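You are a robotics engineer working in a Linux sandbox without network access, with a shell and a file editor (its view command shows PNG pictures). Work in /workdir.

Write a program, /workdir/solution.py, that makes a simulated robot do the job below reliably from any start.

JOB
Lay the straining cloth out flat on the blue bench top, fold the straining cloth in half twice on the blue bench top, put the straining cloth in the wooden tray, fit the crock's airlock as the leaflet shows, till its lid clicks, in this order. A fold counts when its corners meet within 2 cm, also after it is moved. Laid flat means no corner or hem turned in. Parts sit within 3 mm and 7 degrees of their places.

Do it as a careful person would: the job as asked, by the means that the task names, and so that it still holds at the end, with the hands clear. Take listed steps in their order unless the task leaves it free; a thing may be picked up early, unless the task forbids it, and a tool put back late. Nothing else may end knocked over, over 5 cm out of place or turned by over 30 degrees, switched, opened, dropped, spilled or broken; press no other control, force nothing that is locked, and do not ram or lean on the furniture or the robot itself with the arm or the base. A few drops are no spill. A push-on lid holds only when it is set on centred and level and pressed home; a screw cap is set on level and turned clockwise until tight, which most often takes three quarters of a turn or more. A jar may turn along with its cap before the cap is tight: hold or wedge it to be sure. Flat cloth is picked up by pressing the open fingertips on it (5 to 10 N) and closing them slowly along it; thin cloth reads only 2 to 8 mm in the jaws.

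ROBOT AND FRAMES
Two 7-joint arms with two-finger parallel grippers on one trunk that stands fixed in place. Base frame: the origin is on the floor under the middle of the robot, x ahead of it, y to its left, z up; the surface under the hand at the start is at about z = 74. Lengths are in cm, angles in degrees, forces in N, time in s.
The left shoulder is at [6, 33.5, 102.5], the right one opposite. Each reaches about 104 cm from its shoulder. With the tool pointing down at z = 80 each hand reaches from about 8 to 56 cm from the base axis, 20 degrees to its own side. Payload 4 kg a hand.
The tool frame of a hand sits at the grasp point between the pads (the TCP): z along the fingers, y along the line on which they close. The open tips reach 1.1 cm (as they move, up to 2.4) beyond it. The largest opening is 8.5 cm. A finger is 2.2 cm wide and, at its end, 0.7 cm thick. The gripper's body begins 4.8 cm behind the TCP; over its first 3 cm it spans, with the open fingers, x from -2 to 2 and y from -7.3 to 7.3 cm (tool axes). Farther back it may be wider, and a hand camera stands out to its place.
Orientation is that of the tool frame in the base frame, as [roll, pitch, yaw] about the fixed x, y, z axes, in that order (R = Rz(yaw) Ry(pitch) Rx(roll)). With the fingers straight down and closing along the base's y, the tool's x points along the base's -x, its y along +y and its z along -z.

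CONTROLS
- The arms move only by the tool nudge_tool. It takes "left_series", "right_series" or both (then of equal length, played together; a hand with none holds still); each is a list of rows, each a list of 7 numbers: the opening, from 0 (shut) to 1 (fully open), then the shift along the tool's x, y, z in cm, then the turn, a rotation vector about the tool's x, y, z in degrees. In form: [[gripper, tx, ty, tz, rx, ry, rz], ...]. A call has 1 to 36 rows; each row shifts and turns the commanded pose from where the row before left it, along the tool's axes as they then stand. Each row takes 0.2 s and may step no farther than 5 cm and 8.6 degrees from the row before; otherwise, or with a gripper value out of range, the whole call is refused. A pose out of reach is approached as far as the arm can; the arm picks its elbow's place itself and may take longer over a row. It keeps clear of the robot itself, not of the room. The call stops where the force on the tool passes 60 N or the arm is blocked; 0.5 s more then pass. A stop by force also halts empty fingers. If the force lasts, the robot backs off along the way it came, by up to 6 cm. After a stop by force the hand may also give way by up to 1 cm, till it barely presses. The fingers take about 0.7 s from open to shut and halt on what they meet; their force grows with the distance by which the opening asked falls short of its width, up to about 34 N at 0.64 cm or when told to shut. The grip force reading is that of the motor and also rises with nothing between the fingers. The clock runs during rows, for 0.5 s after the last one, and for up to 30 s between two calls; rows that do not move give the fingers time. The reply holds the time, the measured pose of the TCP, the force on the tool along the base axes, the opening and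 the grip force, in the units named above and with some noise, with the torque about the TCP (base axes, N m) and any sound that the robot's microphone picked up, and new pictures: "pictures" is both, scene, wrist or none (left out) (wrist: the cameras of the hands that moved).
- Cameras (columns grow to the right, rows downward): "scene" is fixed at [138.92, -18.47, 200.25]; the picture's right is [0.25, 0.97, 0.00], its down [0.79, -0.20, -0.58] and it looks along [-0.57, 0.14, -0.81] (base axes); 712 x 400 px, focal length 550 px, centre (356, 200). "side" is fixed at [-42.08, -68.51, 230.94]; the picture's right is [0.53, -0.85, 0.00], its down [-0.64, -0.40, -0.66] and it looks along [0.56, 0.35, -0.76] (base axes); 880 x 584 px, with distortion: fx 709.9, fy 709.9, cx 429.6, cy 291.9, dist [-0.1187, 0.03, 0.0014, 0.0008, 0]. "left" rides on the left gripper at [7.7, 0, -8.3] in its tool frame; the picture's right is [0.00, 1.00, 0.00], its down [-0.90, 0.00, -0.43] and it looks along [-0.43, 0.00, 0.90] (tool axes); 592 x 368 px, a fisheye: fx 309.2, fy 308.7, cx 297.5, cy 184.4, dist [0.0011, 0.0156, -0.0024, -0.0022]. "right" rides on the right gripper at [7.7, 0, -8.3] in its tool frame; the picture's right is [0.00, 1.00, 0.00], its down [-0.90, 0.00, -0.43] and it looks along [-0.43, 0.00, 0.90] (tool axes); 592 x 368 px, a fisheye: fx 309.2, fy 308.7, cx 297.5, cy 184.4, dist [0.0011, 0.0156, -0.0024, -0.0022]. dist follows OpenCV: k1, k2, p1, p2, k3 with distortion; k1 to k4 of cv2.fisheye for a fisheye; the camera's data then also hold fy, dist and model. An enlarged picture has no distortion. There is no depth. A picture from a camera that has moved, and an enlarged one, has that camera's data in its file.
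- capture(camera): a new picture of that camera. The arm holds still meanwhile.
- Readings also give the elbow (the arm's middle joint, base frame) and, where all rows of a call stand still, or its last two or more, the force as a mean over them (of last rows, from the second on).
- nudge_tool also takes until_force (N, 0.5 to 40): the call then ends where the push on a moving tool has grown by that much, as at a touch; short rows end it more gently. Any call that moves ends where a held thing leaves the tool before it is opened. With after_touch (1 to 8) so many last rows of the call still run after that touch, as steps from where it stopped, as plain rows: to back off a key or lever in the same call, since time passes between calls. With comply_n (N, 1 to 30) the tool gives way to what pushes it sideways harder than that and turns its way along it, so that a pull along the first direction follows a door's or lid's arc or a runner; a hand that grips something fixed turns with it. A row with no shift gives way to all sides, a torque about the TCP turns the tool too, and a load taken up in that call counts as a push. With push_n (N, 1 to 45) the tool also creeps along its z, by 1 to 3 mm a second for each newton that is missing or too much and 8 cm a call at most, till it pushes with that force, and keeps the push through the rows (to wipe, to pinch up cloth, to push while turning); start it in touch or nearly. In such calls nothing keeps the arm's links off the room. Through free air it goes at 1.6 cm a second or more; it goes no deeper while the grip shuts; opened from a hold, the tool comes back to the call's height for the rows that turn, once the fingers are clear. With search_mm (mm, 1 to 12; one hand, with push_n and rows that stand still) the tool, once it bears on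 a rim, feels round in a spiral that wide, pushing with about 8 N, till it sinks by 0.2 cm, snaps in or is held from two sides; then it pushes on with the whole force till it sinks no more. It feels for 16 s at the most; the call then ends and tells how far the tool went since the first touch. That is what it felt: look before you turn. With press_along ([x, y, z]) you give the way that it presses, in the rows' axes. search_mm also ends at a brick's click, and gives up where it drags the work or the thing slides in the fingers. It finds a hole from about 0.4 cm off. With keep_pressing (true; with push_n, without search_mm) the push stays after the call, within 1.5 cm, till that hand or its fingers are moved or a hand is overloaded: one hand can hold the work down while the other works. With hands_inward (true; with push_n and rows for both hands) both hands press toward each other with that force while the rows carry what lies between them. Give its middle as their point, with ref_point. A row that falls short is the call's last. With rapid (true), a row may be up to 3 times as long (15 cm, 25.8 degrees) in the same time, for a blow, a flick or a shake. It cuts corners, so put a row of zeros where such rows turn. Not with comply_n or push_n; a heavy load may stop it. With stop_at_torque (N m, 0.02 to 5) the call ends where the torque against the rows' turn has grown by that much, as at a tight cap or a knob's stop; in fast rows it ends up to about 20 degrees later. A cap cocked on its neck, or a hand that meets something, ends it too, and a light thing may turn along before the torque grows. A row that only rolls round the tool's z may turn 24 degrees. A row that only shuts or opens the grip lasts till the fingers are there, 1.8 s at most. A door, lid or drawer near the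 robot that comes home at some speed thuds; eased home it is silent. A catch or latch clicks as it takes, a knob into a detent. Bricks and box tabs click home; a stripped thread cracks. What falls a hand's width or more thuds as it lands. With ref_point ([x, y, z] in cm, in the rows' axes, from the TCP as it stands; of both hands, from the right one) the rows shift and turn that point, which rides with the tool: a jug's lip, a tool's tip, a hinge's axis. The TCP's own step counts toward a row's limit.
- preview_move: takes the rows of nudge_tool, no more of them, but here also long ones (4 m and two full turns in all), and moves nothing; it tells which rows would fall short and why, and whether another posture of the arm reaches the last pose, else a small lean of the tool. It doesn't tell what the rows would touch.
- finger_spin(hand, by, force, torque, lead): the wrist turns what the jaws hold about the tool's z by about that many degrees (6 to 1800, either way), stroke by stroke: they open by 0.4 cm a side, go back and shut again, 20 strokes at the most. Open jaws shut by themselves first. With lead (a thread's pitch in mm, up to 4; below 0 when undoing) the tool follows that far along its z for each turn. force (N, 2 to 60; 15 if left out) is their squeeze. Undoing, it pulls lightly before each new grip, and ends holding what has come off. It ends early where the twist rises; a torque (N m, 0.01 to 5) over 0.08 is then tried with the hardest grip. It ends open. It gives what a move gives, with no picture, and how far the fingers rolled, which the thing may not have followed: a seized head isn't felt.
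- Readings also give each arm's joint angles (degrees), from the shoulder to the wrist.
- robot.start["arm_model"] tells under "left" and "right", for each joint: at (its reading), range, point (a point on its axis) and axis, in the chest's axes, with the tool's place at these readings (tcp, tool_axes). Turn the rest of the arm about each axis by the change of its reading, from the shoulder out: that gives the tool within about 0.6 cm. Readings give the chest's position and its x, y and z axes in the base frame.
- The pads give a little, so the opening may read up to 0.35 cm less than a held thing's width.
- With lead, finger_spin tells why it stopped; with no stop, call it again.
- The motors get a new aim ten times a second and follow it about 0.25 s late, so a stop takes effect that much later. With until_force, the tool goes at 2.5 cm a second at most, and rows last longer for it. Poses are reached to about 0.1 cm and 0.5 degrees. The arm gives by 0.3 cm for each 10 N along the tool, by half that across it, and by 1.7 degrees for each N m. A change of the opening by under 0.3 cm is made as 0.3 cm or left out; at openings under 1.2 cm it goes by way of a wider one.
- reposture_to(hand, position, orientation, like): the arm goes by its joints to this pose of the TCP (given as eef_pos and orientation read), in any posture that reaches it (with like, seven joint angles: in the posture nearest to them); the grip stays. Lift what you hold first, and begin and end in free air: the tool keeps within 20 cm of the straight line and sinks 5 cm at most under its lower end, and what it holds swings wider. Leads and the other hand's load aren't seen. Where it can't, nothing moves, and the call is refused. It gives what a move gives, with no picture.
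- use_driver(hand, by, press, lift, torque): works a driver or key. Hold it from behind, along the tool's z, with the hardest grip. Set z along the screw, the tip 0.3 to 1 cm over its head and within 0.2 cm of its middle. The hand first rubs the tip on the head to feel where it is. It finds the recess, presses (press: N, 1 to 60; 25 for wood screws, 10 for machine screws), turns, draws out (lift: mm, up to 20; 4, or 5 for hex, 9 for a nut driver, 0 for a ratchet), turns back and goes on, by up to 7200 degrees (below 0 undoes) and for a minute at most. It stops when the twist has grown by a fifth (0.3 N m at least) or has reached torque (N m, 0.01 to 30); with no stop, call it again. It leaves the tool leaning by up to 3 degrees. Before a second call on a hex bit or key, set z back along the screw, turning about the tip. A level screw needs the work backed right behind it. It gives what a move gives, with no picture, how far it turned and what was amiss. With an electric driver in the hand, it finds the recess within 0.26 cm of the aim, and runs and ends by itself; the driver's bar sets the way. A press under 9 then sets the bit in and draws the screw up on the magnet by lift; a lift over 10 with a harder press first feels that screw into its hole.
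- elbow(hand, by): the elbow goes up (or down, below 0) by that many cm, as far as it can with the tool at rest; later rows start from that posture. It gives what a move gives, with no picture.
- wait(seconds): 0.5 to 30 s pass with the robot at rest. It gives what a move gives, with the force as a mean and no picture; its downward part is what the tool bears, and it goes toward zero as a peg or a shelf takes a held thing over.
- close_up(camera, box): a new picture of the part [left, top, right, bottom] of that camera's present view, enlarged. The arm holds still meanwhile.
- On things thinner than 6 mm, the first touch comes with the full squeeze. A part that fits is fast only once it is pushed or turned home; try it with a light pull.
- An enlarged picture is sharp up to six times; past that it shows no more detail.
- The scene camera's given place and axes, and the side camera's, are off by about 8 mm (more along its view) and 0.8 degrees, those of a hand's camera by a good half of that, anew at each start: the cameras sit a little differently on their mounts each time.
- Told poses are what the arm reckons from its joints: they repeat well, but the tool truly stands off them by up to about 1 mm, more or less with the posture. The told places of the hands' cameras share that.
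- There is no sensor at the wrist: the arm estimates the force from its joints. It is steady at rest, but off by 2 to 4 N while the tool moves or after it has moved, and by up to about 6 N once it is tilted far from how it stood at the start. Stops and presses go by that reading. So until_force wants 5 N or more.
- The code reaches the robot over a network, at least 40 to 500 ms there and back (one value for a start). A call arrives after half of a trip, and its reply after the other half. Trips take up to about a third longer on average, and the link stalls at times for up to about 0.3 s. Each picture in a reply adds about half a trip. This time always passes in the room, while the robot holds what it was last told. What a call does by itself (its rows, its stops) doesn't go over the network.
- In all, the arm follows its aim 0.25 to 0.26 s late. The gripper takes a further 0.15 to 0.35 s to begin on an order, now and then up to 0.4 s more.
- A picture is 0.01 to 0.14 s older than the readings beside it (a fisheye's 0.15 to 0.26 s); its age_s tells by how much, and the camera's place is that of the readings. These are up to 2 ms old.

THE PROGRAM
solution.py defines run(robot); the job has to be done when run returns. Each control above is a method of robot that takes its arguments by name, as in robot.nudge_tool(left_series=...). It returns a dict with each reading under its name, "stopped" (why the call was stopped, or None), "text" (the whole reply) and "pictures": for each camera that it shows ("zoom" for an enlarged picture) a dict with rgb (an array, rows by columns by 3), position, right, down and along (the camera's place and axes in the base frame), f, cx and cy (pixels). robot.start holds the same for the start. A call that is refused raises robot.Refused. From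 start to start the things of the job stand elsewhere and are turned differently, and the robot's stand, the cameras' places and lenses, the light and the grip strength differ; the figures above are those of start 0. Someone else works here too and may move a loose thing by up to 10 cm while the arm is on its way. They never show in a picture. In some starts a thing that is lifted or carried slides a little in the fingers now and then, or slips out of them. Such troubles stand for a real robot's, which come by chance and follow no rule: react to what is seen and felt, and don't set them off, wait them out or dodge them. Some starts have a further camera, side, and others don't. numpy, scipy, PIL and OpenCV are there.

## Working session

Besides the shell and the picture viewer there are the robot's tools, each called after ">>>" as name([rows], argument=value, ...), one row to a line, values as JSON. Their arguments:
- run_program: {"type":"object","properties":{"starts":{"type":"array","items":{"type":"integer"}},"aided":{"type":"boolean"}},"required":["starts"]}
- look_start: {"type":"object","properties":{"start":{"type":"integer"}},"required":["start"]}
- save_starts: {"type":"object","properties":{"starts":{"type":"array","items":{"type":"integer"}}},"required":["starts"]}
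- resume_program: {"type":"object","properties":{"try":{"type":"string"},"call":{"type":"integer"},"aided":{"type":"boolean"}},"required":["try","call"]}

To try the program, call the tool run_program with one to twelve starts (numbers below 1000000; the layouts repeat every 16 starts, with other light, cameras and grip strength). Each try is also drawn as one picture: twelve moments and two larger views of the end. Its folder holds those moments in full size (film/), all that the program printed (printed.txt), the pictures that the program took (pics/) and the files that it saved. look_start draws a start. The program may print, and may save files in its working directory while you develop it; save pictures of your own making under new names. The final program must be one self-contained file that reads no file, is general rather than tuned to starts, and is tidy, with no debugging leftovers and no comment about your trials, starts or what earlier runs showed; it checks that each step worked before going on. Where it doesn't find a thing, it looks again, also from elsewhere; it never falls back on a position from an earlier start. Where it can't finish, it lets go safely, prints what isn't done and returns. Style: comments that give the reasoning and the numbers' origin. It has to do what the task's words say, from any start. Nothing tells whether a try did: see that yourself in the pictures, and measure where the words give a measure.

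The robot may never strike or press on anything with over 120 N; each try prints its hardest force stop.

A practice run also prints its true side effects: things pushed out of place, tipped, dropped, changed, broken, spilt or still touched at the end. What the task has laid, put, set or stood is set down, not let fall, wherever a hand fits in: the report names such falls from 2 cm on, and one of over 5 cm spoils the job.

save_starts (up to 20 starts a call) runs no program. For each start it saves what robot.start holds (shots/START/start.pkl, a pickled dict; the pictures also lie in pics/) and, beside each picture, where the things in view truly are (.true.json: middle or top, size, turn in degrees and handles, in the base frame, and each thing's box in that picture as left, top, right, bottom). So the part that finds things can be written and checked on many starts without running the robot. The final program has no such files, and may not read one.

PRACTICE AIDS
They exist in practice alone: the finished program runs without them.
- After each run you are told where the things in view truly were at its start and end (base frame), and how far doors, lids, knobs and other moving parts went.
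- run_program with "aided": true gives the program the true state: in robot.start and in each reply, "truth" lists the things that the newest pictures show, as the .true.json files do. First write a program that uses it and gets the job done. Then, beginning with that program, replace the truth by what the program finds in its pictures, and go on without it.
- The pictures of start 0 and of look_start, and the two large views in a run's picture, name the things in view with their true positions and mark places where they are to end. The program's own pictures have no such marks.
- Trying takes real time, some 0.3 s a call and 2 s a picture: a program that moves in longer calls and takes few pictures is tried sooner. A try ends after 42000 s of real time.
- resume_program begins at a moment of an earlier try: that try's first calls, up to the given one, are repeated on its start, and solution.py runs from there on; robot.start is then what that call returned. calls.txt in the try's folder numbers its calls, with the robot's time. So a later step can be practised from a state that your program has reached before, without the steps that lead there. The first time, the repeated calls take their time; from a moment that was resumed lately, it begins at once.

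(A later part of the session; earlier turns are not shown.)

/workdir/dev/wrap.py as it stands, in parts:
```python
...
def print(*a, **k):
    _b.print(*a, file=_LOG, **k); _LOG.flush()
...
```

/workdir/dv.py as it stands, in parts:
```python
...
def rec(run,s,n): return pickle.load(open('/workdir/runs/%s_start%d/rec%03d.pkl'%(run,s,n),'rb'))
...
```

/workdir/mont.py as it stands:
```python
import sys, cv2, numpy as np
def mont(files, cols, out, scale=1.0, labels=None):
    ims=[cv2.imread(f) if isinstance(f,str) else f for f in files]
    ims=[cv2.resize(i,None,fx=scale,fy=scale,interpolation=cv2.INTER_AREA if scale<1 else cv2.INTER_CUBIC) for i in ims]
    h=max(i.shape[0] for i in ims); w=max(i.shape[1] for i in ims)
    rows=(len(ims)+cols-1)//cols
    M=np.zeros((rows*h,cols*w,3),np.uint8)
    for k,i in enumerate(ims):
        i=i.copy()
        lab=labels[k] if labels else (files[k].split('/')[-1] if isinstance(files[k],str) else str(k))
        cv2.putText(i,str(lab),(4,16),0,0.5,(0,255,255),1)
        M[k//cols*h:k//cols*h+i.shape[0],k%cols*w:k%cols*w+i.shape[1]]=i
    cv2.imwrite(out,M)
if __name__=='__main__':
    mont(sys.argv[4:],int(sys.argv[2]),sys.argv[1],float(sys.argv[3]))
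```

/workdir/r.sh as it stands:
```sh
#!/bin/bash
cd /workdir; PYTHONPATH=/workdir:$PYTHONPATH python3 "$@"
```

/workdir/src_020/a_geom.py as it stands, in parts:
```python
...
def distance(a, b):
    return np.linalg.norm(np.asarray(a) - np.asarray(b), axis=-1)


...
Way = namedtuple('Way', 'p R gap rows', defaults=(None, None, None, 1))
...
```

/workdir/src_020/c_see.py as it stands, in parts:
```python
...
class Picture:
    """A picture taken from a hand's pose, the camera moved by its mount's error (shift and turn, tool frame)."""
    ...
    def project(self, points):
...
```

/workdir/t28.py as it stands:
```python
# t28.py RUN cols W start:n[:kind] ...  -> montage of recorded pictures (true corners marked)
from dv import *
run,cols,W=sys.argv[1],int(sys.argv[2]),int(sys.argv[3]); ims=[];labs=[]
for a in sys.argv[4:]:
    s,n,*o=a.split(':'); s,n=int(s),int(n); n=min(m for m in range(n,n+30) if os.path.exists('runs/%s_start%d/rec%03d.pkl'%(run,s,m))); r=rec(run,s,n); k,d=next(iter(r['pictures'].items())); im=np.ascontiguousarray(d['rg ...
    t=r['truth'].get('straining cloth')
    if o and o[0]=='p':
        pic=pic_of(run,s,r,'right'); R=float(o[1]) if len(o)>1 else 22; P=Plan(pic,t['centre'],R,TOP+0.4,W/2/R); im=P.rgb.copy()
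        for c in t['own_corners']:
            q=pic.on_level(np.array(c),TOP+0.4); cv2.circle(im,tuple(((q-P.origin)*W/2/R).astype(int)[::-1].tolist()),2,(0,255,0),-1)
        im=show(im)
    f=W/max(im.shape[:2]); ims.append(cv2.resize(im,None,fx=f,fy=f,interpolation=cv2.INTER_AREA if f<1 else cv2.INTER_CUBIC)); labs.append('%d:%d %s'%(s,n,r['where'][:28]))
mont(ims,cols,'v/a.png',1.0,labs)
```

```bash
cd /workdir; ls runs/020_start7 | grep -v "^rec\|^c[0-9]"; sed -n 171,175p runs/020_start7/calls.txt | cut -c1-600; ls runs/020_start7/film | head -30; ls runs/020_start7/pics | head -5; cat kin.py | head -40
```

```text
calls.txt
film
film.png
log.txt
pics
printed.txt
solution.py
171 388.0 s nudge_tool
172 390.2 s nudge_tool
173 398.4 s nudge_tool
174 400.0 s nudge_tool
175 400.3 s capture
00_0s.png
01_24s.png
02_49s.png
03_91s.png
04_122s.png
05_158s.png
06_200s.png
07_257s.png
08_321s.png
09_443s.png
10_553s.png
11_679s.png
000_left.json
000_left.png
000_right.json
000_right.png
000_scene.json
import pickle,numpy as np,math
from scipy.spatial.transform import Rotation as Rot
D=pickle.load(open('/workdir/shots/0/start.pkl','rb'))
def fk(h,q):
    m=D['arm_model'][h]; R=np.eye(3); t=np.array(D['chest position'],float); P=[];A=[]
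    for a,p,dq in zip(m['axis'],m['point'],np.array(q)-m['at']):
        a=np.array(a);p=np.array(p); P.append(R@p+t); A.append(R@a)
        Q=Rot.from_rotvec(a*math.radians(dq)).as_matrix(); t=t+R@(p-Q@p); R=R@Q
    return R@m['tcp']+t,R@np.array(m['tool_axes']).T,np.array(P),np.array(A)
def ik(h,q,p,R,n=25):
    q=np.array(q,float)
    for i in range(n):
        p0,R0,P,A=fk(h,q); e=np.r_[p-p0,20*Rot.from_matrix(R@R0.T).as_rotvec()]
        J=np.r_[np.cross(A,p0-P).T,20*A.T]; Ji=J.T@np.linalg.inv(J@J.T+0.5*np.eye(6))
        g=np.r_[np.cross(A[:3],P[3]-P[:3])[:,2],0,0,0,0]*0.004
        dq=Ji@e+(np.eye(7)-Ji@J)@g; q=q+np.degrees(dq)*min(1,0.3/np.abs(dq).max())
    return q,np.linalg.norm(e)
def side(h,alpha,theta,roll):
    """fingers point alpha from +x toward the other hand, theta below level; roll 0: camera far side, 90: on top, 180: near side"""
    s=1 if h=='right' else -1; a=math.radians(alpha*s); t=math.radians(theta)
    z=np.array([math.cos(a)*math.cos(t),math.sin(a)*math.cos(t),-math.sin(t)]); far=s*np.array([math.sin(a),-math.cos(a),0]); top=np.array([math.cos(a)*math.sin(t),math.sin(a)*math.sin(t),math.cos(t)])
    x=far*math.cos(math.radians(roll))+top*math.sin(math.radians(roll)); return np.c_[x,np.cross(z,x),z]
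if __name__=='__main__':
    np.set_printoptions(precision=0,suppress=True,linewidth=200)
    import json
    c=json.load(open('start0/pics/000_side.json'))
    import cv2
    def ray(u,v,z):
        n=cv2.undistortPoints(np.array([[[u,v]]],float),np.array([[709.9,0,429.6],[0,709.9,291.9],[0,0,1]]),np.array([-0.1187,0.03,0.0014,0.0008,0]))[0,0]
        d=np.array(c['right'])*n[0]+np.array(c['down'])*n[1]+np.array(c['along']); o=np.array(c['position']); return o+d*(z-o[2])/d[2]
    for uv in ((268,515),(128,428),(487,541),(190,392),(410,555)): print(uv,ray(*uv,74))
    for h in ('left','right'):
      sg=1 if h=='left' else -1
      for edge in (33,43):
        for y0 in (-10,-20):
          for al,th in ((70,15),(70,30),(55,30)):
            for r0,r1 in ((180,0),(0,-180)):
                q=[0,20,0,90,0,70,0]; q,e=ik(h,q,np.array([45,sg*25,100.]),side(h,90,90,0),60)
                p=np.array([edge-2,y0+sg*9,75.])
                for k in np.linspace(0,1,8): q,e=ik(h,q,np.array([45,sg*25,100.])*(1-k)+p*k,side(h,90+(al-90)*k,90+(th-90)*k,r0*k),8)
```

```bash
cd /workdir; cat > t29.py <<'E'
from dv import *
import re,ast,kin
from scipy.spatial.distance import pdist
def tr(l):
    m=re.search(r'TRUE (\[\[.*?\]\])',l); return np.array(ast.literal_eval(m.group(1))) if m else None
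def hands(l):
    o={}
    for h,p,F,J in re.findall(r'\| ([lr]) p(\[.*?\]) F(\[.*?\]) g\S+ J(\[.*?\])',l):
        hh='left' if h=='l' else 'right'; p,F,J=(np.array(ast.literal_eval(x),float) for x in (p,F,J)); R=kin.fk(hh,J)[1]
        tip=p+2.4*R[:,2]; o[h]=(tip,tip[2]-74-1.1*abs(R[2,0])-0.7*abs(R[2,1]),F,math.degrees(math.acos(-R[2,2])),R)
    return o
for d in sorted(sum([glob.glob('runs/%s_start*'%r) for r in sys.argv[1:]],[])):
    L=open(d+'/log.txt').read().split('\n'); S=[]; C0=None
    for i,l in enumerate(L):
        if l.startswith('  #') and ' slide<' in l and ' t' in l and '| l p' in l: S.append(l)
        if l.startswith('PEEK slid') and tr(l) is not None and C0 is not None and len(S)>=3:
            C=tr(l); H=[hands(x) for x in S]; k=max(j for j in range(len(H)) if H[j]['l'][1]>0.55 and j<len(H)-1); a,b,e=H[k],H[k+1],H[-2]
            d0,d1=np.sort(pdist(C0)),np.sort(pdist(C)); n=1 if d0[0]>8 else 2 if d0[2]>8 else 4
            if n>1:
                i0=np.argsort(pdist(C0))[:2 if n==2 else 6]; ch=abs(pdist(C)-pdist(C0))[i0].max()
                print(d[5:].ljust(12),S[0].split()[0],S[0].split()[2].split('<')[1][:7],'n',n,'change %.1f'%ch,' | '.join('%s F0 %2d; h %.2f F %2d lean %2d%s'%(h,a[h][2][2],e[h][1],e[h][2][2],e[h][3],' (mid h %.2f F %2d)'%(b[h][1],b[h][2][2]) if b is not e else ' '*18) for h in 'lr'),'span %.1f -> %.1f'%(distance(a['l'][0][:2],a['r'][0][:2]),distance(e['l'][0][:2],e['r'][0][:2])))
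        if l.startswith('PEEK slid'): S=[]
        if tr(l) is not None: C0=tr(l)
E
./r.sh t29.py 020 | sort -k3,3 -k5,5 -s; ./r.sh t29.py 016 017 | sort -k3,3 -k5,5 -s
```

```text
020_start0   #158 quarter n 2 change 0.1 l F0  0; h -0.00 F  7 lean 20 (mid h -0.01 F  7) | r F0  1; h -0.08 F  5 lean 17 (mid h 0.09 F  5) span 29.9 -> 30.9
020_start11  #115 quarter n 2 change 0.2 l F0  0; h 0.07 F  5 lean 30 (mid h 0.50 F  0) | r F0  0; h -0.01 F  6 lean 27 (mid h 0.46 F  1) span 25.4 -> 27.2
020_start12  #153 quarter n 2 change 0.6 l F0  0; h 0.10 F  6 lean 19 (mid h 0.51 F -1) | r F0 -2; h 0.10 F  7 lean 19 (mid h 0.60 F -1) span 25.3 -> 27.1
020_start14  #165 quarter n 2 change 0.4 l F0  0; h 0.09 F  6 lean 19 (mid h 0.11 F  6) | r F0  1; h 0.11 F  6 lean 20 (mid h 0.08 F  6) span 29.2 -> 30.5
020_start2   #125 quarter n 2 change 0.2 l F0  0; h 0.01 F  6 lean 21 (mid h 0.10 F  6) | r F0  1; h 0.01 F  3 lean 18 (mid h 0.10 F  6) span 29.7 -> 30.8
020_start2   #296 quarter n 2 change 0.1 l F0  2; h 0.09 F  7 lean 19 (mid h 0.11 F  4) | r F0  0; h 0.10 F  5 lean 19 (mid h 0.10 F  6) span 29.8 -> 31.0
020_start3   #175 quarter n 2 change 0.3 l F0  0; h -0.00 F  7 lean 19                   | r F0 -1; h 0.16 F  6 lean 18                   span 25.9 -> 27.3
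020_start4   #115 quarter n 2 change 0.1 l F0 -1; h 0.11 F  7 lean 21 (mid h 0.10 F  3) | r F0  0; h 0.04 F  6 lean 19 (mid h 0.10 F  3) span 25.8 -> 27.2
020_start5   #159 quarter n 2 change 1.7 l F0  3; h 0.10 F  7 lean 10 (mid h 0.10 F  9) | r F0  1; h -0.03 F  4 lean 13 (mid h 0.11 F  6) span 29.9 -> 30.8
020_start51  #147 quarter n 2 change 0.1 l F0  3; h -0.00 F  7 lean 19 (mid h 0.49 F  2) | r F0  2; h 0.06 F  5 lean 18 (mid h 0.60 F  1) span 26.0 -> 27.4
020_start55  #106 quarter n 2 change 0.7 l F0 -1; h 0.10 F  6 lean 20                   | r F0  1; h 0.18 F  5 lean 25                   span 25.8 -> 27.0
020_start7   #171 quarter n 2 change 4.8 l F0  1; h 0.10 F  7 lean 19                   | r F0  0; h -0.13 F  3 lean 25                   span 25.5 -> 27.6
020_start9   #158 quarter n 2 change 0.1 l F0  1; h 0.10 F  7 lean 20 (mid h 0.50 F  1) | r F0  1; h 0.11 F  5 lean 18 (mid h 0.50 F  0) span 30.1 -> 31.0
020_start0   #208 quarter n 4 change 0.1 l F0  0; h 0.21 F  6 lean 11 (mid h 0.40 F  0) | r F0  1; h 0.22 F  7 lean  9 (mid h 0.51 F  1) span 14.3 -> 13.7
020_start11  #167 quarter n 4 change 0.3 l F0  1; h 0.41 F  7 lean 10                   | r F0  1; h 0.21 F  9 lean 10                   span 14.6 -> 13.8
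020_start12  #205 quarter n 4 change 0.1 l F0  0; h 0.30 F  7 lean 10                   | r F0  2; h 0.21 F  6 lean 10                   span 14.1 -> 13.5
020_start14  #220 quarter n 4 change 0.4 l F0 -1; h 0.30 F  8 lean 10 (mid h 0.26 F  8) | r F0 -1; h 0.21 F  7 lean  9 (mid h 0.21 F  7) span 14.4 -> 13.4
020_start3   #223 quarter n 4 change 0.3 l F0  1; h 0.21 F  8 lean 10                   | r F0  1; h 0.31 F  8 lean  9                   span 14.2 -> 13.9
020_start4   #167 quarter n 4 change 0.2 l F0 -1; h 0.31 F 12 lean 10                   | r F0  2; h 0.21 F  8 lean  9                   span 14.5 -> 13.7
020_start5   #215 quarter n 4 change 0.7 l F0  0; h 0.31 F  6 lean  9 (mid h 0.30 F  5) | r F0  1; h 0.21 F  7 lean  8 (mid h 0.19 F  7) span 14.1 -> 13.9
020_start51  #194 quarter n 4 change 0.4 l F0  2; h 0.41 F  7 lean 10                   | r F0  1; h 0.21 F  8 lean 10                   span 14.3 -> 13.8
020_start55  #154 quarter n 4 change 0.5 l F0 -1; h 0.30 F  7 lean 10                   | r F0  0; h 0.22 F  8 lean  9                   span 14.4 -> 13.8
020_start9   #209 quarter n 4 change 0.3 l F0  0; h 0.21 F  7 lean  9                   | r F0  1; h 0.21 F  7 lean  9                   span 13.9 -> 13.8
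020_start0   #166 slide_n n 2 change 0.0 l F0 -1; h -0.04 F  9 lean 29 (mid h 0.47 F -1) | r F0  3; h -0.03 F  8 lean 30 (mid h 0.56 F  2) span 8.1 -> 6.6
020_start11  #123 slide_n n 2 change 0.0 l F0  0; h 0.10 F  8 lean 20 (mid h 0.39 F  0) | r F0 -1; h -0.01 F  7 lean 19 (mid h 0.70 F  2) span 10.2 -> 9.4
020_start12  #161 slide_n n 2 change 0.1 l F0  0; h 0.10 F  6 lean 19 (mid h 0.50 F  2) | r F0  0; h 0.09 F 10 lean 19 (mid h 0.50 F  0) span 10.7 -> 9.9
020_start14  #175 slide_n n 2 change 0.0 l F0  0; h 0.07 F  7 lean 29                   | r F0  0; h 0.07 F 10 lean 29                   span 7.6 -> 6.2
020_start2   #135 slide_n n 2 change 4.3 l F0  2; h 0.06 F  7 lean 30                   | r F0 -1; h -0.04 F 13 lean 29                   span 8.1 -> 7.1
020_start2   #304 slide_n n 2 change 0.1 l F0  3; h -0.03 F  6 lean 29                   | r F0  2; h -0.04 F 11 lean 30                   span 8.0 -> 6.7
020_start3   #182 slide_n n 2 change 0.1 l F0  0; h 0.00 F  7 lean 20                   | r F0  0; h 0.10 F 10 lean 20                   span 10.7 -> 9.9
020_start4   #125 slide_n n 2 change 0.0 l F0  0; h 0.09 F  8 lean 20                   | r F0  0; h 0.10 F  8 lean 20                   span 10.5 -> 9.6
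020_start5   #172 slide_n n 2 change 0.0 l F0  1; h 0.07 F  5 lean 30                   | r F0  1; h -0.04 F 10 lean 29                   span 8.2 -> 6.6
020_start51  #154 slide_n n 2 change 0.1 l F0  1; h -0.01 F  8 lean 20 (mid h 0.49 F  2) | r F0  1; h -0.00 F  7 lean 19 (mid h 0.69 F  1) span 11.0 -> 10.3
020_start55  #113 slide_n n 2 change 0.1 l F0 -1; h 0.10 F 10 lean 20 (mid h 0.39 F  1) | r F0  1; h 0.10 F  3 lean 20 (mid h 0.69 F  2) span 10.6 -> 9.8
020_start9   #166 slide_n n 2 change 0.1 l F0  1; h 0.06 F  7 lean 30                   | r F0  1; h 0.04 F 10 lean 29                   span 9.0 -> 7.7
020_start0   #216 slide_n n 4 change 0.7 l F0  0; h 0.11 F  9 lean 20 (mid h 0.49 F  0) | r F0  2; h 0.20 F  9 lean 20 (mid h 0.59 F  2) span 10.2 -> 9.5
020_start11  #174 slide_n n 4 change 0.3 l F0 -1; h 0.28 F  8 lean 30 (mid h 0.47 F  0) | r F0 -1; h 0.16 F 11 lean 30 (mid h 0.67 F  1) span 8.0 -> 6.9
020_start12  #212 slide_n n 4 change 0.5 l F0  1; h 0.18 F  5 lean 30                   | r F0  0; h 0.18 F 11 lean 30                   span 7.7 -> 6.6
020_start14  #229 slide_n n 4 change 0.1 l F0  1; h 0.20 F  8 lean 20 (mid h 0.50 F  0) | r F0 -2; h 0.17 F 10 lean 19 (mid h 0.50 F -1) span 11.0 -> 10.1
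020_start3   #230 slide_n n 4 change 0.8 l F0  1; h 0.16 F  7 lean 29                   | r F0  1; h 0.17 F 12 lean 30                   span 8.5 -> 7.6
020_start4   #176 slide_n n 4 change 0.3 l F0  0; h 0.18 F  7 lean 30                   | r F0  1; h 0.16 F 11 lean 30                   span 8.0 -> 6.8
020_start5   #223 slide_n n 4 change 0.9 l F0  0; h 0.17 F  4 lean 30 (mid h 0.46 F  1) | r F0  0; h 0.06 F 10 lean 29 (mid h 0.56 F -1) span 9.1 -> 8.0
020_start51  #201 slide_n n 4 change 0.4 l F0  2; h 0.26 F  8 lean 30 (mid h 0.47 F  1) | r F0  2; h 0.16 F 11 lean 29 (mid h 0.67 F  2) span 8.6 -> 7.5
020_start55  #161 slide_n n 4 change 0.1 l F0  0; h 0.18 F  7 lean 30 (mid h 0.36 F  1) | r F0  3; h 0.16 F  8 lean 29 (mid h 0.46 F  2) span 7.9 -> 7.0
020_start9   #216 slide_n n 4 change 0.2 l F0  0; h 0.10 F 10 lean 20 (mid h 0.50 F  0) | r F0  0; h 0.19 F  8 lean 20 (mid h 0.50 F  0) span 10.4 -> 9.7
016_start16  #202 quarter n 2 change 0.2 l F0  1; h 0.11 F  7 lean 10                   | r F0  1; h 0.13 F  5 lean  8                   span 29.8 -> 30.7
016_start18  #100 quarter n 2 change 0.4 l F0  1; h 0.10 F  7 lean 11 (mid h 0.10 F  4) | r F0  0; h 0.11 F  7 lean 10 (mid h 0.10 F  4) span 29.7 -> 30.9
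016_start22  #107 quarter n 2 change 0.0 l F0  1; h 0.11 F  7 lean  9 (mid h 0.09 F  7) | r F0  0; h 0.07 F  6 lean  8 (mid h 0.10 F  6) span 29.9 -> 30.6
016_start29  #160 quarter n 2 change 0.2 l F0  0; h 0.11 F  7 lean  9 (mid h 0.51 F -1) | r F0 -1; h 0.09 F  6 lean  8 (mid h 0.61 F  0) span 30.2 -> 30.5
016_start31  #116 quarter n 2 change 0.2 l F0  2; h 0.11 F  3 lean 10 (mid h 0.11 F  4) | r F0  1; h 0.08 F  7 lean  9 (mid h 0.09 F  6) span 25.0 -> 26.5
017_start34  #148 quarter n 2 change 0.1 l F0 -1; h 0.10 F  6 lean 19 (mid h 0.54 F  0) | r F0  0; h 0.12 F  3 lean 17 (mid h 0.49 F -3) span 29.3 -> 30.7
017_start35  #106 quarter n 2 change 0.2 l F0  0; h 0.10 F  7 lean 19                   | r F0  3; h -0.02 F  5 lean 17                   span 25.3 -> 27.4
017_start39  #113 quarter n 2 change 0.1 l F0  1; h 0.10 F  3 lean 19                   | r F0  0; h 0.10 F  2 lean 26                   span 30.2 -> 31.0
017_start43  #122 quarter n 2 change 0.3 l F0 -1; h -0.05 F  6 lean 29 (mid h 0.07 F  0) | r F0 -1; h -0.03 F  5 lean 23 (mid h 0.05 F  4) span 28.9 -> 31.1
017_start45  #189 quarter n 2 change 0.1 l F0  6; h 0.20 F  5 lean 19                   | r F0  4; h 0.10 F  5 lean 19                   span 26.4 -> 26.4
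017_start47  #154 quarter n 2 change 0.1 l F0 -2; h 0.10 F  7 lean 20 (mid h 0.44 F -1) | r F0 -1; h 0.12 F  4 lean 17 (mid h 0.81 F  1) span 29.6 -> 31.1
016_start16  #209 slide_t n 2 change 0.1 l F0  0; h -0.04 F  8 lean 30                   | r F0  0; h -0.05 F  8 lean 29                   span 7.8 -> 6.2
016_start18  #113 slide_t n 2 change 0.1 l F0 -1; h -0.03 F 11 lean 30                   | r F0  1; h -0.04 F 10 lean 30                   span 7.7 -> 6.0
016_start22  #120 slide_t n 2 change 0.1 l F0  1; h -0.05 F 10 lean 30                   | r F0  0; h -0.04 F  9 lean 30                   span 8.0 -> 6.7
016_start29  #173 slide_t n 2 change 0.1 l F0  0; h 0.06 F  7 lean 29                   | r F0  2; h -0.03 F 10 lean 30                   span 8.3 -> 6.9
016_start31  #129 slide_t n 2 change 0.1 l F0  1; h -0.03 F  7 lean 29                   | r F0  0; h -0.04 F  9 lean 30                   span 10.3 -> 9.2
017_start34  #156 slide_t n 2 change 0.0 l F0 -1; h 0.06 F  9 lean 30 (mid h 0.47 F  0) | r F0  2; h -0.04 F  7 lean 30 (mid h 0.36 F -3) span 7.8 -> 6.4
017_start35  #116 slide_t n 2 change 0.1 l F0 -1; h 0.10 F  9 lean 19                   | r F0  2; h 0.09 F  7 lean 20                   span 10.4 -> 9.1
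017_start39  #120 slide_t n 2 change 0.4 l F0  2; h -0.04 F  8 lean 30                   | r F0  0; h 0.07 F 10 lean 30                   span 7.7 -> 6.5
017_start43  #132 slide_t n 2 change 0.1 l F0  0; h -0.02 F  9 lean 30                   | r F0 -2; h -0.05 F  4 lean 29                   span 8.8 -> 7.3
017_start43  #139 slide_t n 2 change 0.0 l F0  0; h -0.03 F  8 lean 30                   | r F0  0; h 0.06 F  5 lean 29                   span 8.3 -> 6.7
017_start43  #150 slide_t n 2 change 0.0 l F0  0; h 0.11 F  6 lean 10                   | r F0  1; h -0.09 F  4 lean 10                   span 27.3 -> 27.2
017_start45  #196 slide_t n 2 change 0.4 l F0  3; h 0.10 F 10 lean 19                   | r F0  0; h 0.10 F  8 lean 20                   span 10.8 -> 10.0
017_start47  #164 slide_t n 2 change 0.3 l F0  0; h -0.03 F  9 lean 30                   | r F0  1; h 0.07 F  6 lean 30                   span 8.0 -> 6.7
017_start47  #173 slide_t n 2 change 0.7 l F0  0; h -0.04 F  9 lean 30                   | r F0  1; h 0.06 F  8 lean 30                   span 8.3 -> 6.8
017_start47  #182 slide_t n 2 change 0.1 l F0  1; h 0.10 F  6 lean 10 (mid h 0.51 F -1) | r F0 -1; h 0.00 F  5 lean  9 (mid h 0.71 F  1) span 27.2 -> 27.0
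017_start47  #189 slide_t n 2 change 0.1 l F0 -1; h -0.03 F  9 lean 30 (mid h 0.15 F  0) | r F0 -1; h 0.05 F  6 lean 30 (mid h 0.57 F  0) span 8.3 -> 7.0
017_start47  #196 slide_t n 2 change 0.1 l F0  0; h -0.03 F  8 lean 30 (mid h 0.36 F -1) | r F0  0; h 0.07 F  5 lean 30 (mid h 0.76 F  0) span 8.4 -> 7.1
016_start22  #156 slide_t n 4 change 0.2 l F0  2; h 0.06 F 10 lean 30                   | r F0 -2; h 0.17 F 10 lean 30                   span 8.2 -> 6.6
017_start34  #194 slide_t n 4 change 0.1 l F0 -2; h 0.18 F 11 lean 31                   | r F0 -1; h 0.15 F  8 lean 30                   span 7.7 -> 6.1
017_start35  #151 slide_t n 4 change 0.2 l F0  0; h 0.18 F 10 lean 20                   | r F0  2; h 0.19 F  7 lean 20                   span 11.1 -> 10.2
017_start35  #160 slide_t n 4 change 0.1 l F0  1; h 0.21 F  8 lean 20                   | r F0  2; h 0.20 F  5 lean 20                   span 11.7 -> 10.8
```

```bash
cd /workdir; grep -A3 -E "#17[57] " runs/020_start7/log.txt | grep TRUE | cut -c1-160; cat > t30.py <<'E'
# crop of a fixed camera's picture round the cloth
from dv import *
run=sys.argv[1]; ims=[];labs=[]
for a in sys.argv[2:]:
    s,n=map(int,a.split(':')); r=rec(run,s,n); k,d=next(iter(r['pictures'].items())); t=r['truth'].get('straining cloth')
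    pic=Picture(d,Way(np.zeros(3),np.eye(3))); cx,cy=pic.project(np.array(t['centre'])).astype(int); w=100
    im=np.pad(d['rgb'],((200,200),(200,200),(0,0)))[cy+200-w:cy+200+w,cx+200-w:cx+200+w]
    ims.append(cv2.resize(im[...,::-1],(500,500),interpolation=cv2.INTER_CUBIC)); labs.append('%d:%d %s'%(s,n,k))
mont(ims,3,'v/a.png',1.0,labs)
E
./r.sh t30.py 020 7:175 2:139 5:164; for f in runs/02*_start*/log.txt runs/01[67]_start*/log.txt; do grep -B2 "^PEEK slid" $f | grep -E "F\[" | sed -E 's/.*(#[0-9]+).*l p\S+ \S+ \S+ F(\[[^]]*\]).*r p\S+ \S+ \S+ F(\[[^]]*\]).*/\1 \2 \3/' | awk -v f=$f '{s=$0; gsub(/[][,]/,"",s); split(s,a," "); m=0; for(i=2;i<=7;i++){v=a[i]<0?-a[i]:a[i]; if(v>m)m=v}; if(m>=5) print f,$0}'; done
```

```text
PEEK slid TRUE [[50.0, 4.9, 74.2], [79.5, 8.3, 76.2], [79.6, 8.1, 74.1], [46.4, 8.3, 74.1]] top 80.9 open 0.43
     TRUE [[52.4, 2.4, 74.2], [79.4, 9.6, 74.1], [76.7, 8.7, 74.1], [42.8, 5.5, 74.1]] top 77.9 open 0.37
runs/020_start12/log.txt #157 [0, 2, 1] [0, -5, 1]
runs/020_start7/log.txt #174 [6, 7, 1] [-7, -2, 0]
```

View /workdir/v/a.png

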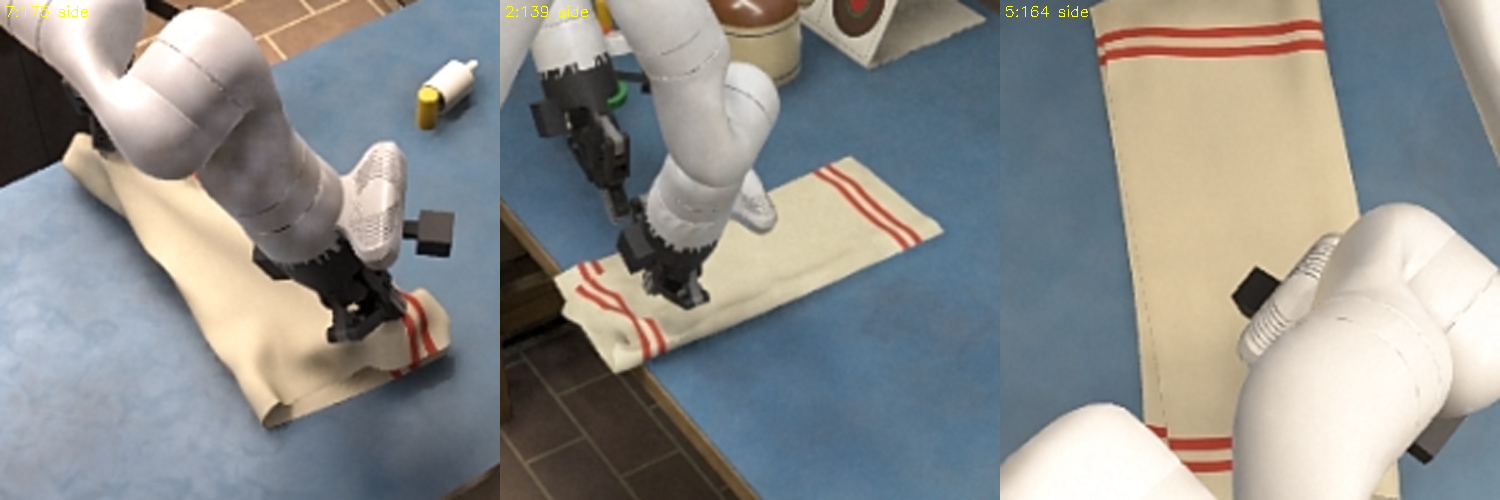

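```bash
cd /workdir; cat > t31.py <<'E'
import re,sys,ast,glob,numpy as np
np.set_printoptions(precision=1,suppress=True,linewidth=220,sign=' ')
def tr(l):
    m=re.search(r'TRUE (\[\[.*?\]\]) top ([\d.]+)',l); return (np.array(ast.literal_eval(m.group(1))),float(m.group(2))) if m else None
for d in sorted(sum([glob.glob('runs/%s_start*'%r) for r in sys.argv[1:]],[])):
    L=open(d+'/log.txt').read().split('\n'); prev=None; sq=''; w=''
    edge=float(re.search(r'Bench\(edge=(?:np.float64\()?([\d.]+)','\n'.join(L)).group(1))
    for l in L:
        if l.startswith('  #'):
            w=l
            if 'squeeze<take' in l: sq+=''.join(re.findall(r'\| ([lr]) p',l))+','
            if ' take_corners' in l and 'g0.' in l: g=' '.join(re.findall(r'F\[.*?\] g\S+',l))
        if l.startswith('PEEK faced') and tr(l) and prev:
            (A,ta),(B,tb)=prev,tr(l); near=A[:,0]<edge+6; o=np.lexsort((-A[:,1],~near))
            if w.split()[-1].endswith('tray') or near.sum()!=2: sq=''; continue
            print(d[5:].ljust(12),w.split()[0],w.split()[-1][-9:],'W%.0f'%np.ptp(A[:,1]),'top %.1f>%.1f'%(ta-74,tb-74),'near',(A[o[:2]]-(edge,0,74))[:,[0,2]].ravel(),'move',(B-A)[o[:2]].ravel(),'far',(B-A)[o[2:],:2].ravel(),sq,g); sq=''
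        if l.startswith('     TRUE') and tr(l): prev=tr(l)
E
python3 t31.py 020; ./r.sh t28.py 020 2 640 9:137 12:133 9:135 12:131
```

```text
020_start0   #69 face_pass W32 top 3.7>3.6 near [-1.6 -1.2 -2.  -0.1] move [-0.1  1.2  2.6 -0.1 -0.3  1.3] far [ 0.   0.  -1.2 -0.7] l, F[-1, -2, -1] g0.20/11 F[-2, 2, 2] g0.15/33
020_start0   #102 face_pass W40 top 1.2>2.1 near [-2.1 -0.5 -1.5 -0.2] move [ 0.1  0.2  2.6  0.  -0.4  1.5] far [-0.1  0.   0.   0. ]  F[-3, -3, 0] g0.20/33 F[-2, 1, 3] g0.15/33
020_start0   #138 ners<fold W39 top 0.8>1.3 near [-1.2 -1.1 -2.  -0.1] move [-0.2  0.4  2.4 -0.1 -0.1  1.4] far [ 0.  -0.3 -0.9 -0.3] l, F[-1, -5, -2] g0.20/6 F[-3, 3, 0] g0.15/33
020_start0   #187 ners<fold W0 top 1.2>1.5 near [-0.8  0.8 -1.2  0.2] move [-0.1  0.1  0.7 -0.1  0.   1.2] far [-0.5 -0.1 -0.5  0. ]  F[-2, -10, -3] g0.24/34 F[-2, 8, 2] g0.24/33
020_start11  #56 face_pass W33 top 2.3>2.1 near [-1.6 -0.7 -2.  -0.1] move [ 0.   0.4  1.9  0.1 -0.2  1.5] far [-0.2 -0.1  0.1 -0.2]  F[1, 1, 3] g0.15/37 F[-3, 4, -1] g0.15/38
020_start11  #95 ners<fold W35 top 0.9>1.3 near [-1.4 -1.1 -1.7 -0.1] move [-0.9 -0.4  1.9  0.1 -0.2  1.4] far [-0.3 -0.4 -1.5 -1. ] l, F[0, 0, 2] g0.18/8 F[-1, 5, -2] g0.15/37
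020_start11  #145 ners<fold W1 top 1.8>1.8 near [-1.3  0.6 -1.6 -0.1] move [ 0.   0.3  1.   0.   0.2  1.3] far [-0.1 -0.1 -0.2 -0.1] r, F[1, -3, 1] g0.22/38 F[0, 8, -3] g0.30/14
020_start12  #51 face_pass W30 top 3.2>3.2 near [-1.2 -0.9 -1.6  0.2] move [-0.4  0.3  2.  -0.1 -0.8 -0.1] far [-1.1  0.8 -0.2  0. ]  F[-2, 2, 0] g0.17/40 F[2, -2, -1] g0.24/40
020_start12  #86 face_pass W31 top 1.8>1.8 near [-1.  -1.3 -1.1 -1.1] move [-0.8  0.3  2.6 -0.5 -0.4  1.9] far [-1.1  0.4 -0.4 -0.1] r, F[-3, -1, 0] g0.17/40 F[0, 0, -1] g0.24/6
020_start12  #133 ners<fold W34 top 1.1>2.3 near [-1.3 -1.3 -1.9 -0.5] move [-0.7  0.1  2.5 -0.1 -0.1  1.6] far [-2.2  0.1 -2.1  0.1]  F[-2, -1, -2] g0.17/40 F[-2, 1, -2] g0.17/41
020_start12  #184 ners<fold W4 top 2.5>2.6 near [-0.5  0.7 -1.6  0.2] move [ 0.6  0.4  1.3  0.  -0.3  0.7] far [-0.2  0.  -0.2  0. ] l, F[0, -3, 1] g0.29/14 F[-1, 4, -2] g0.24/40
020_start14  #73 face_pass W28 top 4.0>4.0 near [-1.4  0.4  1.3  1. ] move [ 0.   0.3  1.  -0.3 -0.5  0. ] far [ 0.1  0.  -0.1  0. ] r, F[1, -7, -2] g0.16/41 F[1, 2, -2] g0.20/10
020_start14  #106 face_pass W39 top 2.3>2.1 near [-1.8 -0.8 -1.6  0.1] move [-0.3  0.2  2.   0.3 -0.6  1.2] far [-1.2  0.5  0.   0. ] r, F[1, -5, -2] g0.16/41 F[0, 1, 3] g0.20/12
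020_start14  #144 ners<fold W39 top 0.6>1.4 near [-2.  -1.4 -2.3 -0.8] move [-0.6  0.   2.8 -0.3 -0.4  1.9] far [ 0.   0.  -0.1  0.1]  F[1, -4, -1] g0.16/41 F[-1, 0, -2] g0.16/41
020_start14  #199 ners<fold W2 top 1.8>2.4 near [-0.4  0.1 -0.7  0. ] move [-0.2  0.1  1.5 -0.1  0.2  1. ] far [-0.4 -0.1 -0.3 -0.1] r, F[2, -10, -2] g0.23/40 F[0, 6, -2] g0.29/14
020_start2   #67 face_pass W39 top 2.1>2.1 near [-1.5 -1.1 -1.8  0.1] move [-0.4  0.2  2.2  0.  -0.2  1.2] far [-0.5 -0.1  0.  -0.1] l, F[-2, -4, 4] g0.21/11 F[2, 5, 1] g0.17/42
020_start2   #105 ners<fold W39 top 0.7>1.3 near [-2.1  0.4 -2.  -0.5] move [ 0.1  0.3  0.9 -0.4  0.   1.8] far [ 0.  -0.2 -0.5 -0.1] r, F[-6, -4, 4] g0.21/42 F[1, 3, 0] g0.21/16
020_start2   #157 ners<fold W4 top 2.6>2.3 near [-1.4 -0.2 -2.5 -1.7] move [-0.6 -0.5  1.3 -1.1 -2.8  0.8] far [-0.1  0.  -0.5  0.2] r, F[-4, -4, 2] g0.21/43 F[0, 5, 1] g0.36/11
020_start2   #239 face_pass W38 top 2.1>2.0 near [-1.5  0.1 -1.9 -0.6] move [ 0.   0.3  1.  -0.1 -0.2  1.9] far [ 0.  -0.2 -0.5 -0.2]  F[-5, -1, 2] g0.17/43 F[1, 0, 1] g0.17/42
020_start2   #276 ners<fold W39 top 0.7>1.5 near [-1.1 -1.4 -2.  -0.5] move [-0.1  0.5  2.7 -0.1 -0.2  1.7] far [ 0.  -0.3 -0.9 -0.6] l, F[-4, -4, 5] g0.21/14 F[0, 4, 0] g0.17/42
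020_start2   #326 ners<fold W1 top 1.3>1.9 near [-1.5 -0.1 -1.3  1.3] move [-0.1 -0.1  1.5 -0.2  0.1 -0.1] far [ 0.  0.  0.  0.] lr, F[-3, -6, 2] g0.27/14 F[0, 9, 2] g0.32/12
020_start3   #67 face_pass W31 top 2.6>2.6 near [-1.9 -0.3 -1.8 -0.3] move [-0.1  0.9 -0.6  0.  -0.3  1.6] far [-0.2 -0.1 -1.  -0.6] l, F[-1, 1, 0] g0.32/7 F[0, 2, 1] g0.17/22
020_start3   #117 face_pass W34 top 2.7>2.7 near [-1.3 -0.7 -1.4 -0.6] move [-0.3  0.1  1.8 -0.3 -0.4  1.9] far [-0.3 -0.3 -0.5 -0.1] l, F[-1, -1, 0] g0.21/9 F[-1, 2, 2] g0.17/22
020_start3   #155 ners<fold W34 top 1.1>1.3 near [-1.6 -0.7 -1.1 -0.7] move [-0.2  0.3  1.8  0.  -0.6  1.7] far [-1.4  0.5 -0.2  0.7] r, F[-1, 0, 0] g0.17/23 F[0, 1, 1] g0.24/5
020_start3   #203 ners<fold W1 top 1.6>1.7 near [-0.8  0.2 -1.1  0.1] move [ 0.   0.1  1.5  0.   0.1  1.4] far [ 0.   0.  -0.1  0. ]  F[0, -2, -1] g0.24/22 F[0, 3, 1] g0.28/22
020_start4   #50 face_pass W34 top 0.8>1.5 near [-1.3 -0.6 -1.4 -0.1] move [ 0.   0.3  2.1 -0.1 -0.2  1.2] far [ 0.  0.  0.  0.]  F[0, -6, -2] g0.16/36 F[0, 2, 1] g0.16/36
020_start4   #95 ners<fold W34 top 0.9>1.5 near [-1.7  0.8 -1.1  0.1] move [ 0.1  0.3  0.7 -0.1  0.   1.3] far [ 0.  0.  0.  0.]  F[-1, -7, -3] g0.16/37 F[0, 3, 5] g0.16/36
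020_start4   #147 ners<fold W0 top 0.8>1.7 near [-0.5  0.1 -1.   0.1] move [ 0.  -0.3  1.5  0.  -0.2  1.6] far [-1.1 -0.8 -1.2 -0.8] l, F[-1, -8, -2] g0.29/15 F[0, 4, 1] g0.24/36
020_start5   #52 face_pass W34 top 2.7>2.7 near [-1.6 -0.9 -1.9 -0.1] move [-0.4  0.2  2.3  0.2 -1.1  1.9] far [ 0.  0.  0.  0.] r, F[2, -5, -2] g0.15/30 F[3, 5, 0] g0.41/5
020_start5   #101 face_pass W40 top 1.4>1.4 near [-1.8 -0.5 -1.7 -0.1] move [-0.1  0.2  1.8  0.  -0.1  1.4] far [ 0.  0.  0.  0.]  F[1, -3, -2] g0.20/29 F[3, 2, 3] g0.15/29
020_start5   #139 ners<fold W39 top 0.6>1.7 near [-1.6 -0.9 -1.7 -0.2] move [-0.4  0.2  2.2  0.  -0.4  1.3] far [-0.1  0.  -0.4 -0.1]  F[0, -2, -3] g0.15/29 F[2, 1, 0] g0.15/29
020_start5   #194 ners<fold W2 top 1.6>1.8 near [-0.2  0.2 -1.4  0.5] move [ 0.1 -0.3  1.6  0.   0.2  0.4] far [ 0.  0.  0.  0.]  F[0, -5, -3] g0.24/30 F[1, 5, -2] g0.24/30
020_start51  #51 face_pass W31 top 3.1>3.1 near [-1.8 -0.5 -1.5  0. ] move [ 0.   0.4  1.6  0.  -0.3  1.1] far [-1.6 -0.1  0.1  0.1]  F[-2, -2, 3] g0.15/25 F[0, -1, 3] g0.15/25
020_start51  #91 face_pass W35 top 0.6>1.9 near [-1.6 -0.3 -1.4 -0.6] move [-0.2  0.1  1.5 -0.1 -0.3  1.8] far [-1.4  0.5 -0.8  0.2]  F[0, -3, 2] g0.15/25 F[-1, 2, 2] g0.15/25
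020_start51  #127 ners<fold W35 top 0.5>1.6 near [-1.4 -0.9 -1.6 -0.1] move [-0.3  0.2  2.3 -0.1 -0.1  1.2] far [-1.2  0.3 -0.7  0.2]  F[-1, -4, 2] g0.15/25 F[1, 3, 3] g0.15/25
020_start51  #174 ners<fold W0 top 0.6>1.6 near [-0.8  0.3 -1.1  0.3] move [-0.1 -0.4  1.2 -0.1 -0.2  1.3] far [-0.8 -0.5 -0.8 -0.5] l, F[-2, -7, 2] g0.29/12 F[1, 4, 2] g0.25/25
020_start55  #51 face_pass W33 top 2.1>2.1 near [-1.8 -0.5 -1.8 -0.5] move [ 0.1  0.5  1.9 -0.1 -0.4  1.8] far [-0.2 -0.2 -0.9 -0.5]  F[2, -3, -2] g0.17/24 F[-3, 0, 7] g0.20/25
020_start55  #87 ners<fold W35 top 0.6>1.3 near [-2.1 -0.5 -1.8 -0.1] move [ 0.   0.1  1.8  0.  -0.5  1.4] far [-0.1  0.  -0.1  0. ]  F[1, -6, -3] g0.20/24 F[-3, 0, 6] g0.17/25
020_start55  #134 ners<fold W2 top 0.7>1.6 near [-1.   0.2 -1.3  0. ] move [-0.1 -0.1  1.4 -0.1 -0.1  1.4] far [-0.1  0.  -0.1  0. ]  F[1, -9, -2] g0.23/24 F[0, 6, 5] g0.29/24
020_start55  #328 face_pass W33 top 2.8>2.8 near [-1.7 -0.1 -1.9 -0.7] move [ 0.3  0.5  1.6 -0.2 -0.4  1.8] far [ 0.   0.  -0.1  0. ]  F[1, -3, -2] g0.20/25 F[-2, 0, 4] g0.17/24
020_start7   #68 face_pass W30 top 3.6>3.6 near [-1.4 -0.3 -2.8 -0.7] move [-0.2  0.1  1.6 -0.2 -1.   0.1] far [-0.5  0.3  0.1 -0.1] r, F[-2, 4, 2] g0.16/30 F[3, 6, 0] g0.28/7
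020_start7   #115 face_pass W34 top 1.5>1.5 near [-1.8 -0.3 -1.4 -0.8] move [ 0.1  0.1  1.7 -0.3 -0.2  2.2] far [ 0.  0.  0.  0.]  F[-3, 3, 2] g0.16/30 F[4, 6, 0] g0.16/29
020_start7   #151 ners<fold W34 top 0.7>1.6 near [-1.  -1.2 -1.5  0.4] move [-0.5  0.2  2.5  0.  -0.6  0.8] far [-0.1 -0.2 -0.5 -0.2]  F[-3, 4, 1] g0.16/29 F[4, 6, -1] g0.16/30
020_start9   #51 face_pass W29 top 2.6>2.6 near [-1.6 -0.4 -2.1  0.1] move [ 0.   0.4  1.7  0.  -1.  -0.2] far [-0.2 -0.1  0.   0. ]  F[3, -2, 3] g0.17/31 F[1, 1, -2] g0.24/30
020_start9   #101 face_pass W39 top 2.1>2.1 near [-1.9 -0.5 -1.1 -1.4] move [ 0.   0.3  1.8 -0.7 -0.1  2.6] far [-0.9  0.2 -1.4  0.5] r, F[2, -5, 1] g0.17/31 F[2, 2, -3] g0.19/9
020_start9   #137 ners<fold W39 top 0.7>2.1 near [-1.9 -0.3 -1.8  0.4] move [-0.1  0.3  1.1  0.  -0.4  0.8] far [-2.5  1.1 -0.4  0.9] r, F[3, -2, 0] g0.17/31 F[1, 2, 0] g0.19/5
020_start9   #188 ners<fold W2 top 1.8>1.9 near [-0.8  0.4 -1.7 -0.3] move [-0.2 -0.1  1.  -0.2 -0.3  0. ] far [-0.4 -0.1 -0.3 -0.2] r, F[2, -6, 1] g0.17/31 F[1, 4, 0] g0.36/10
```

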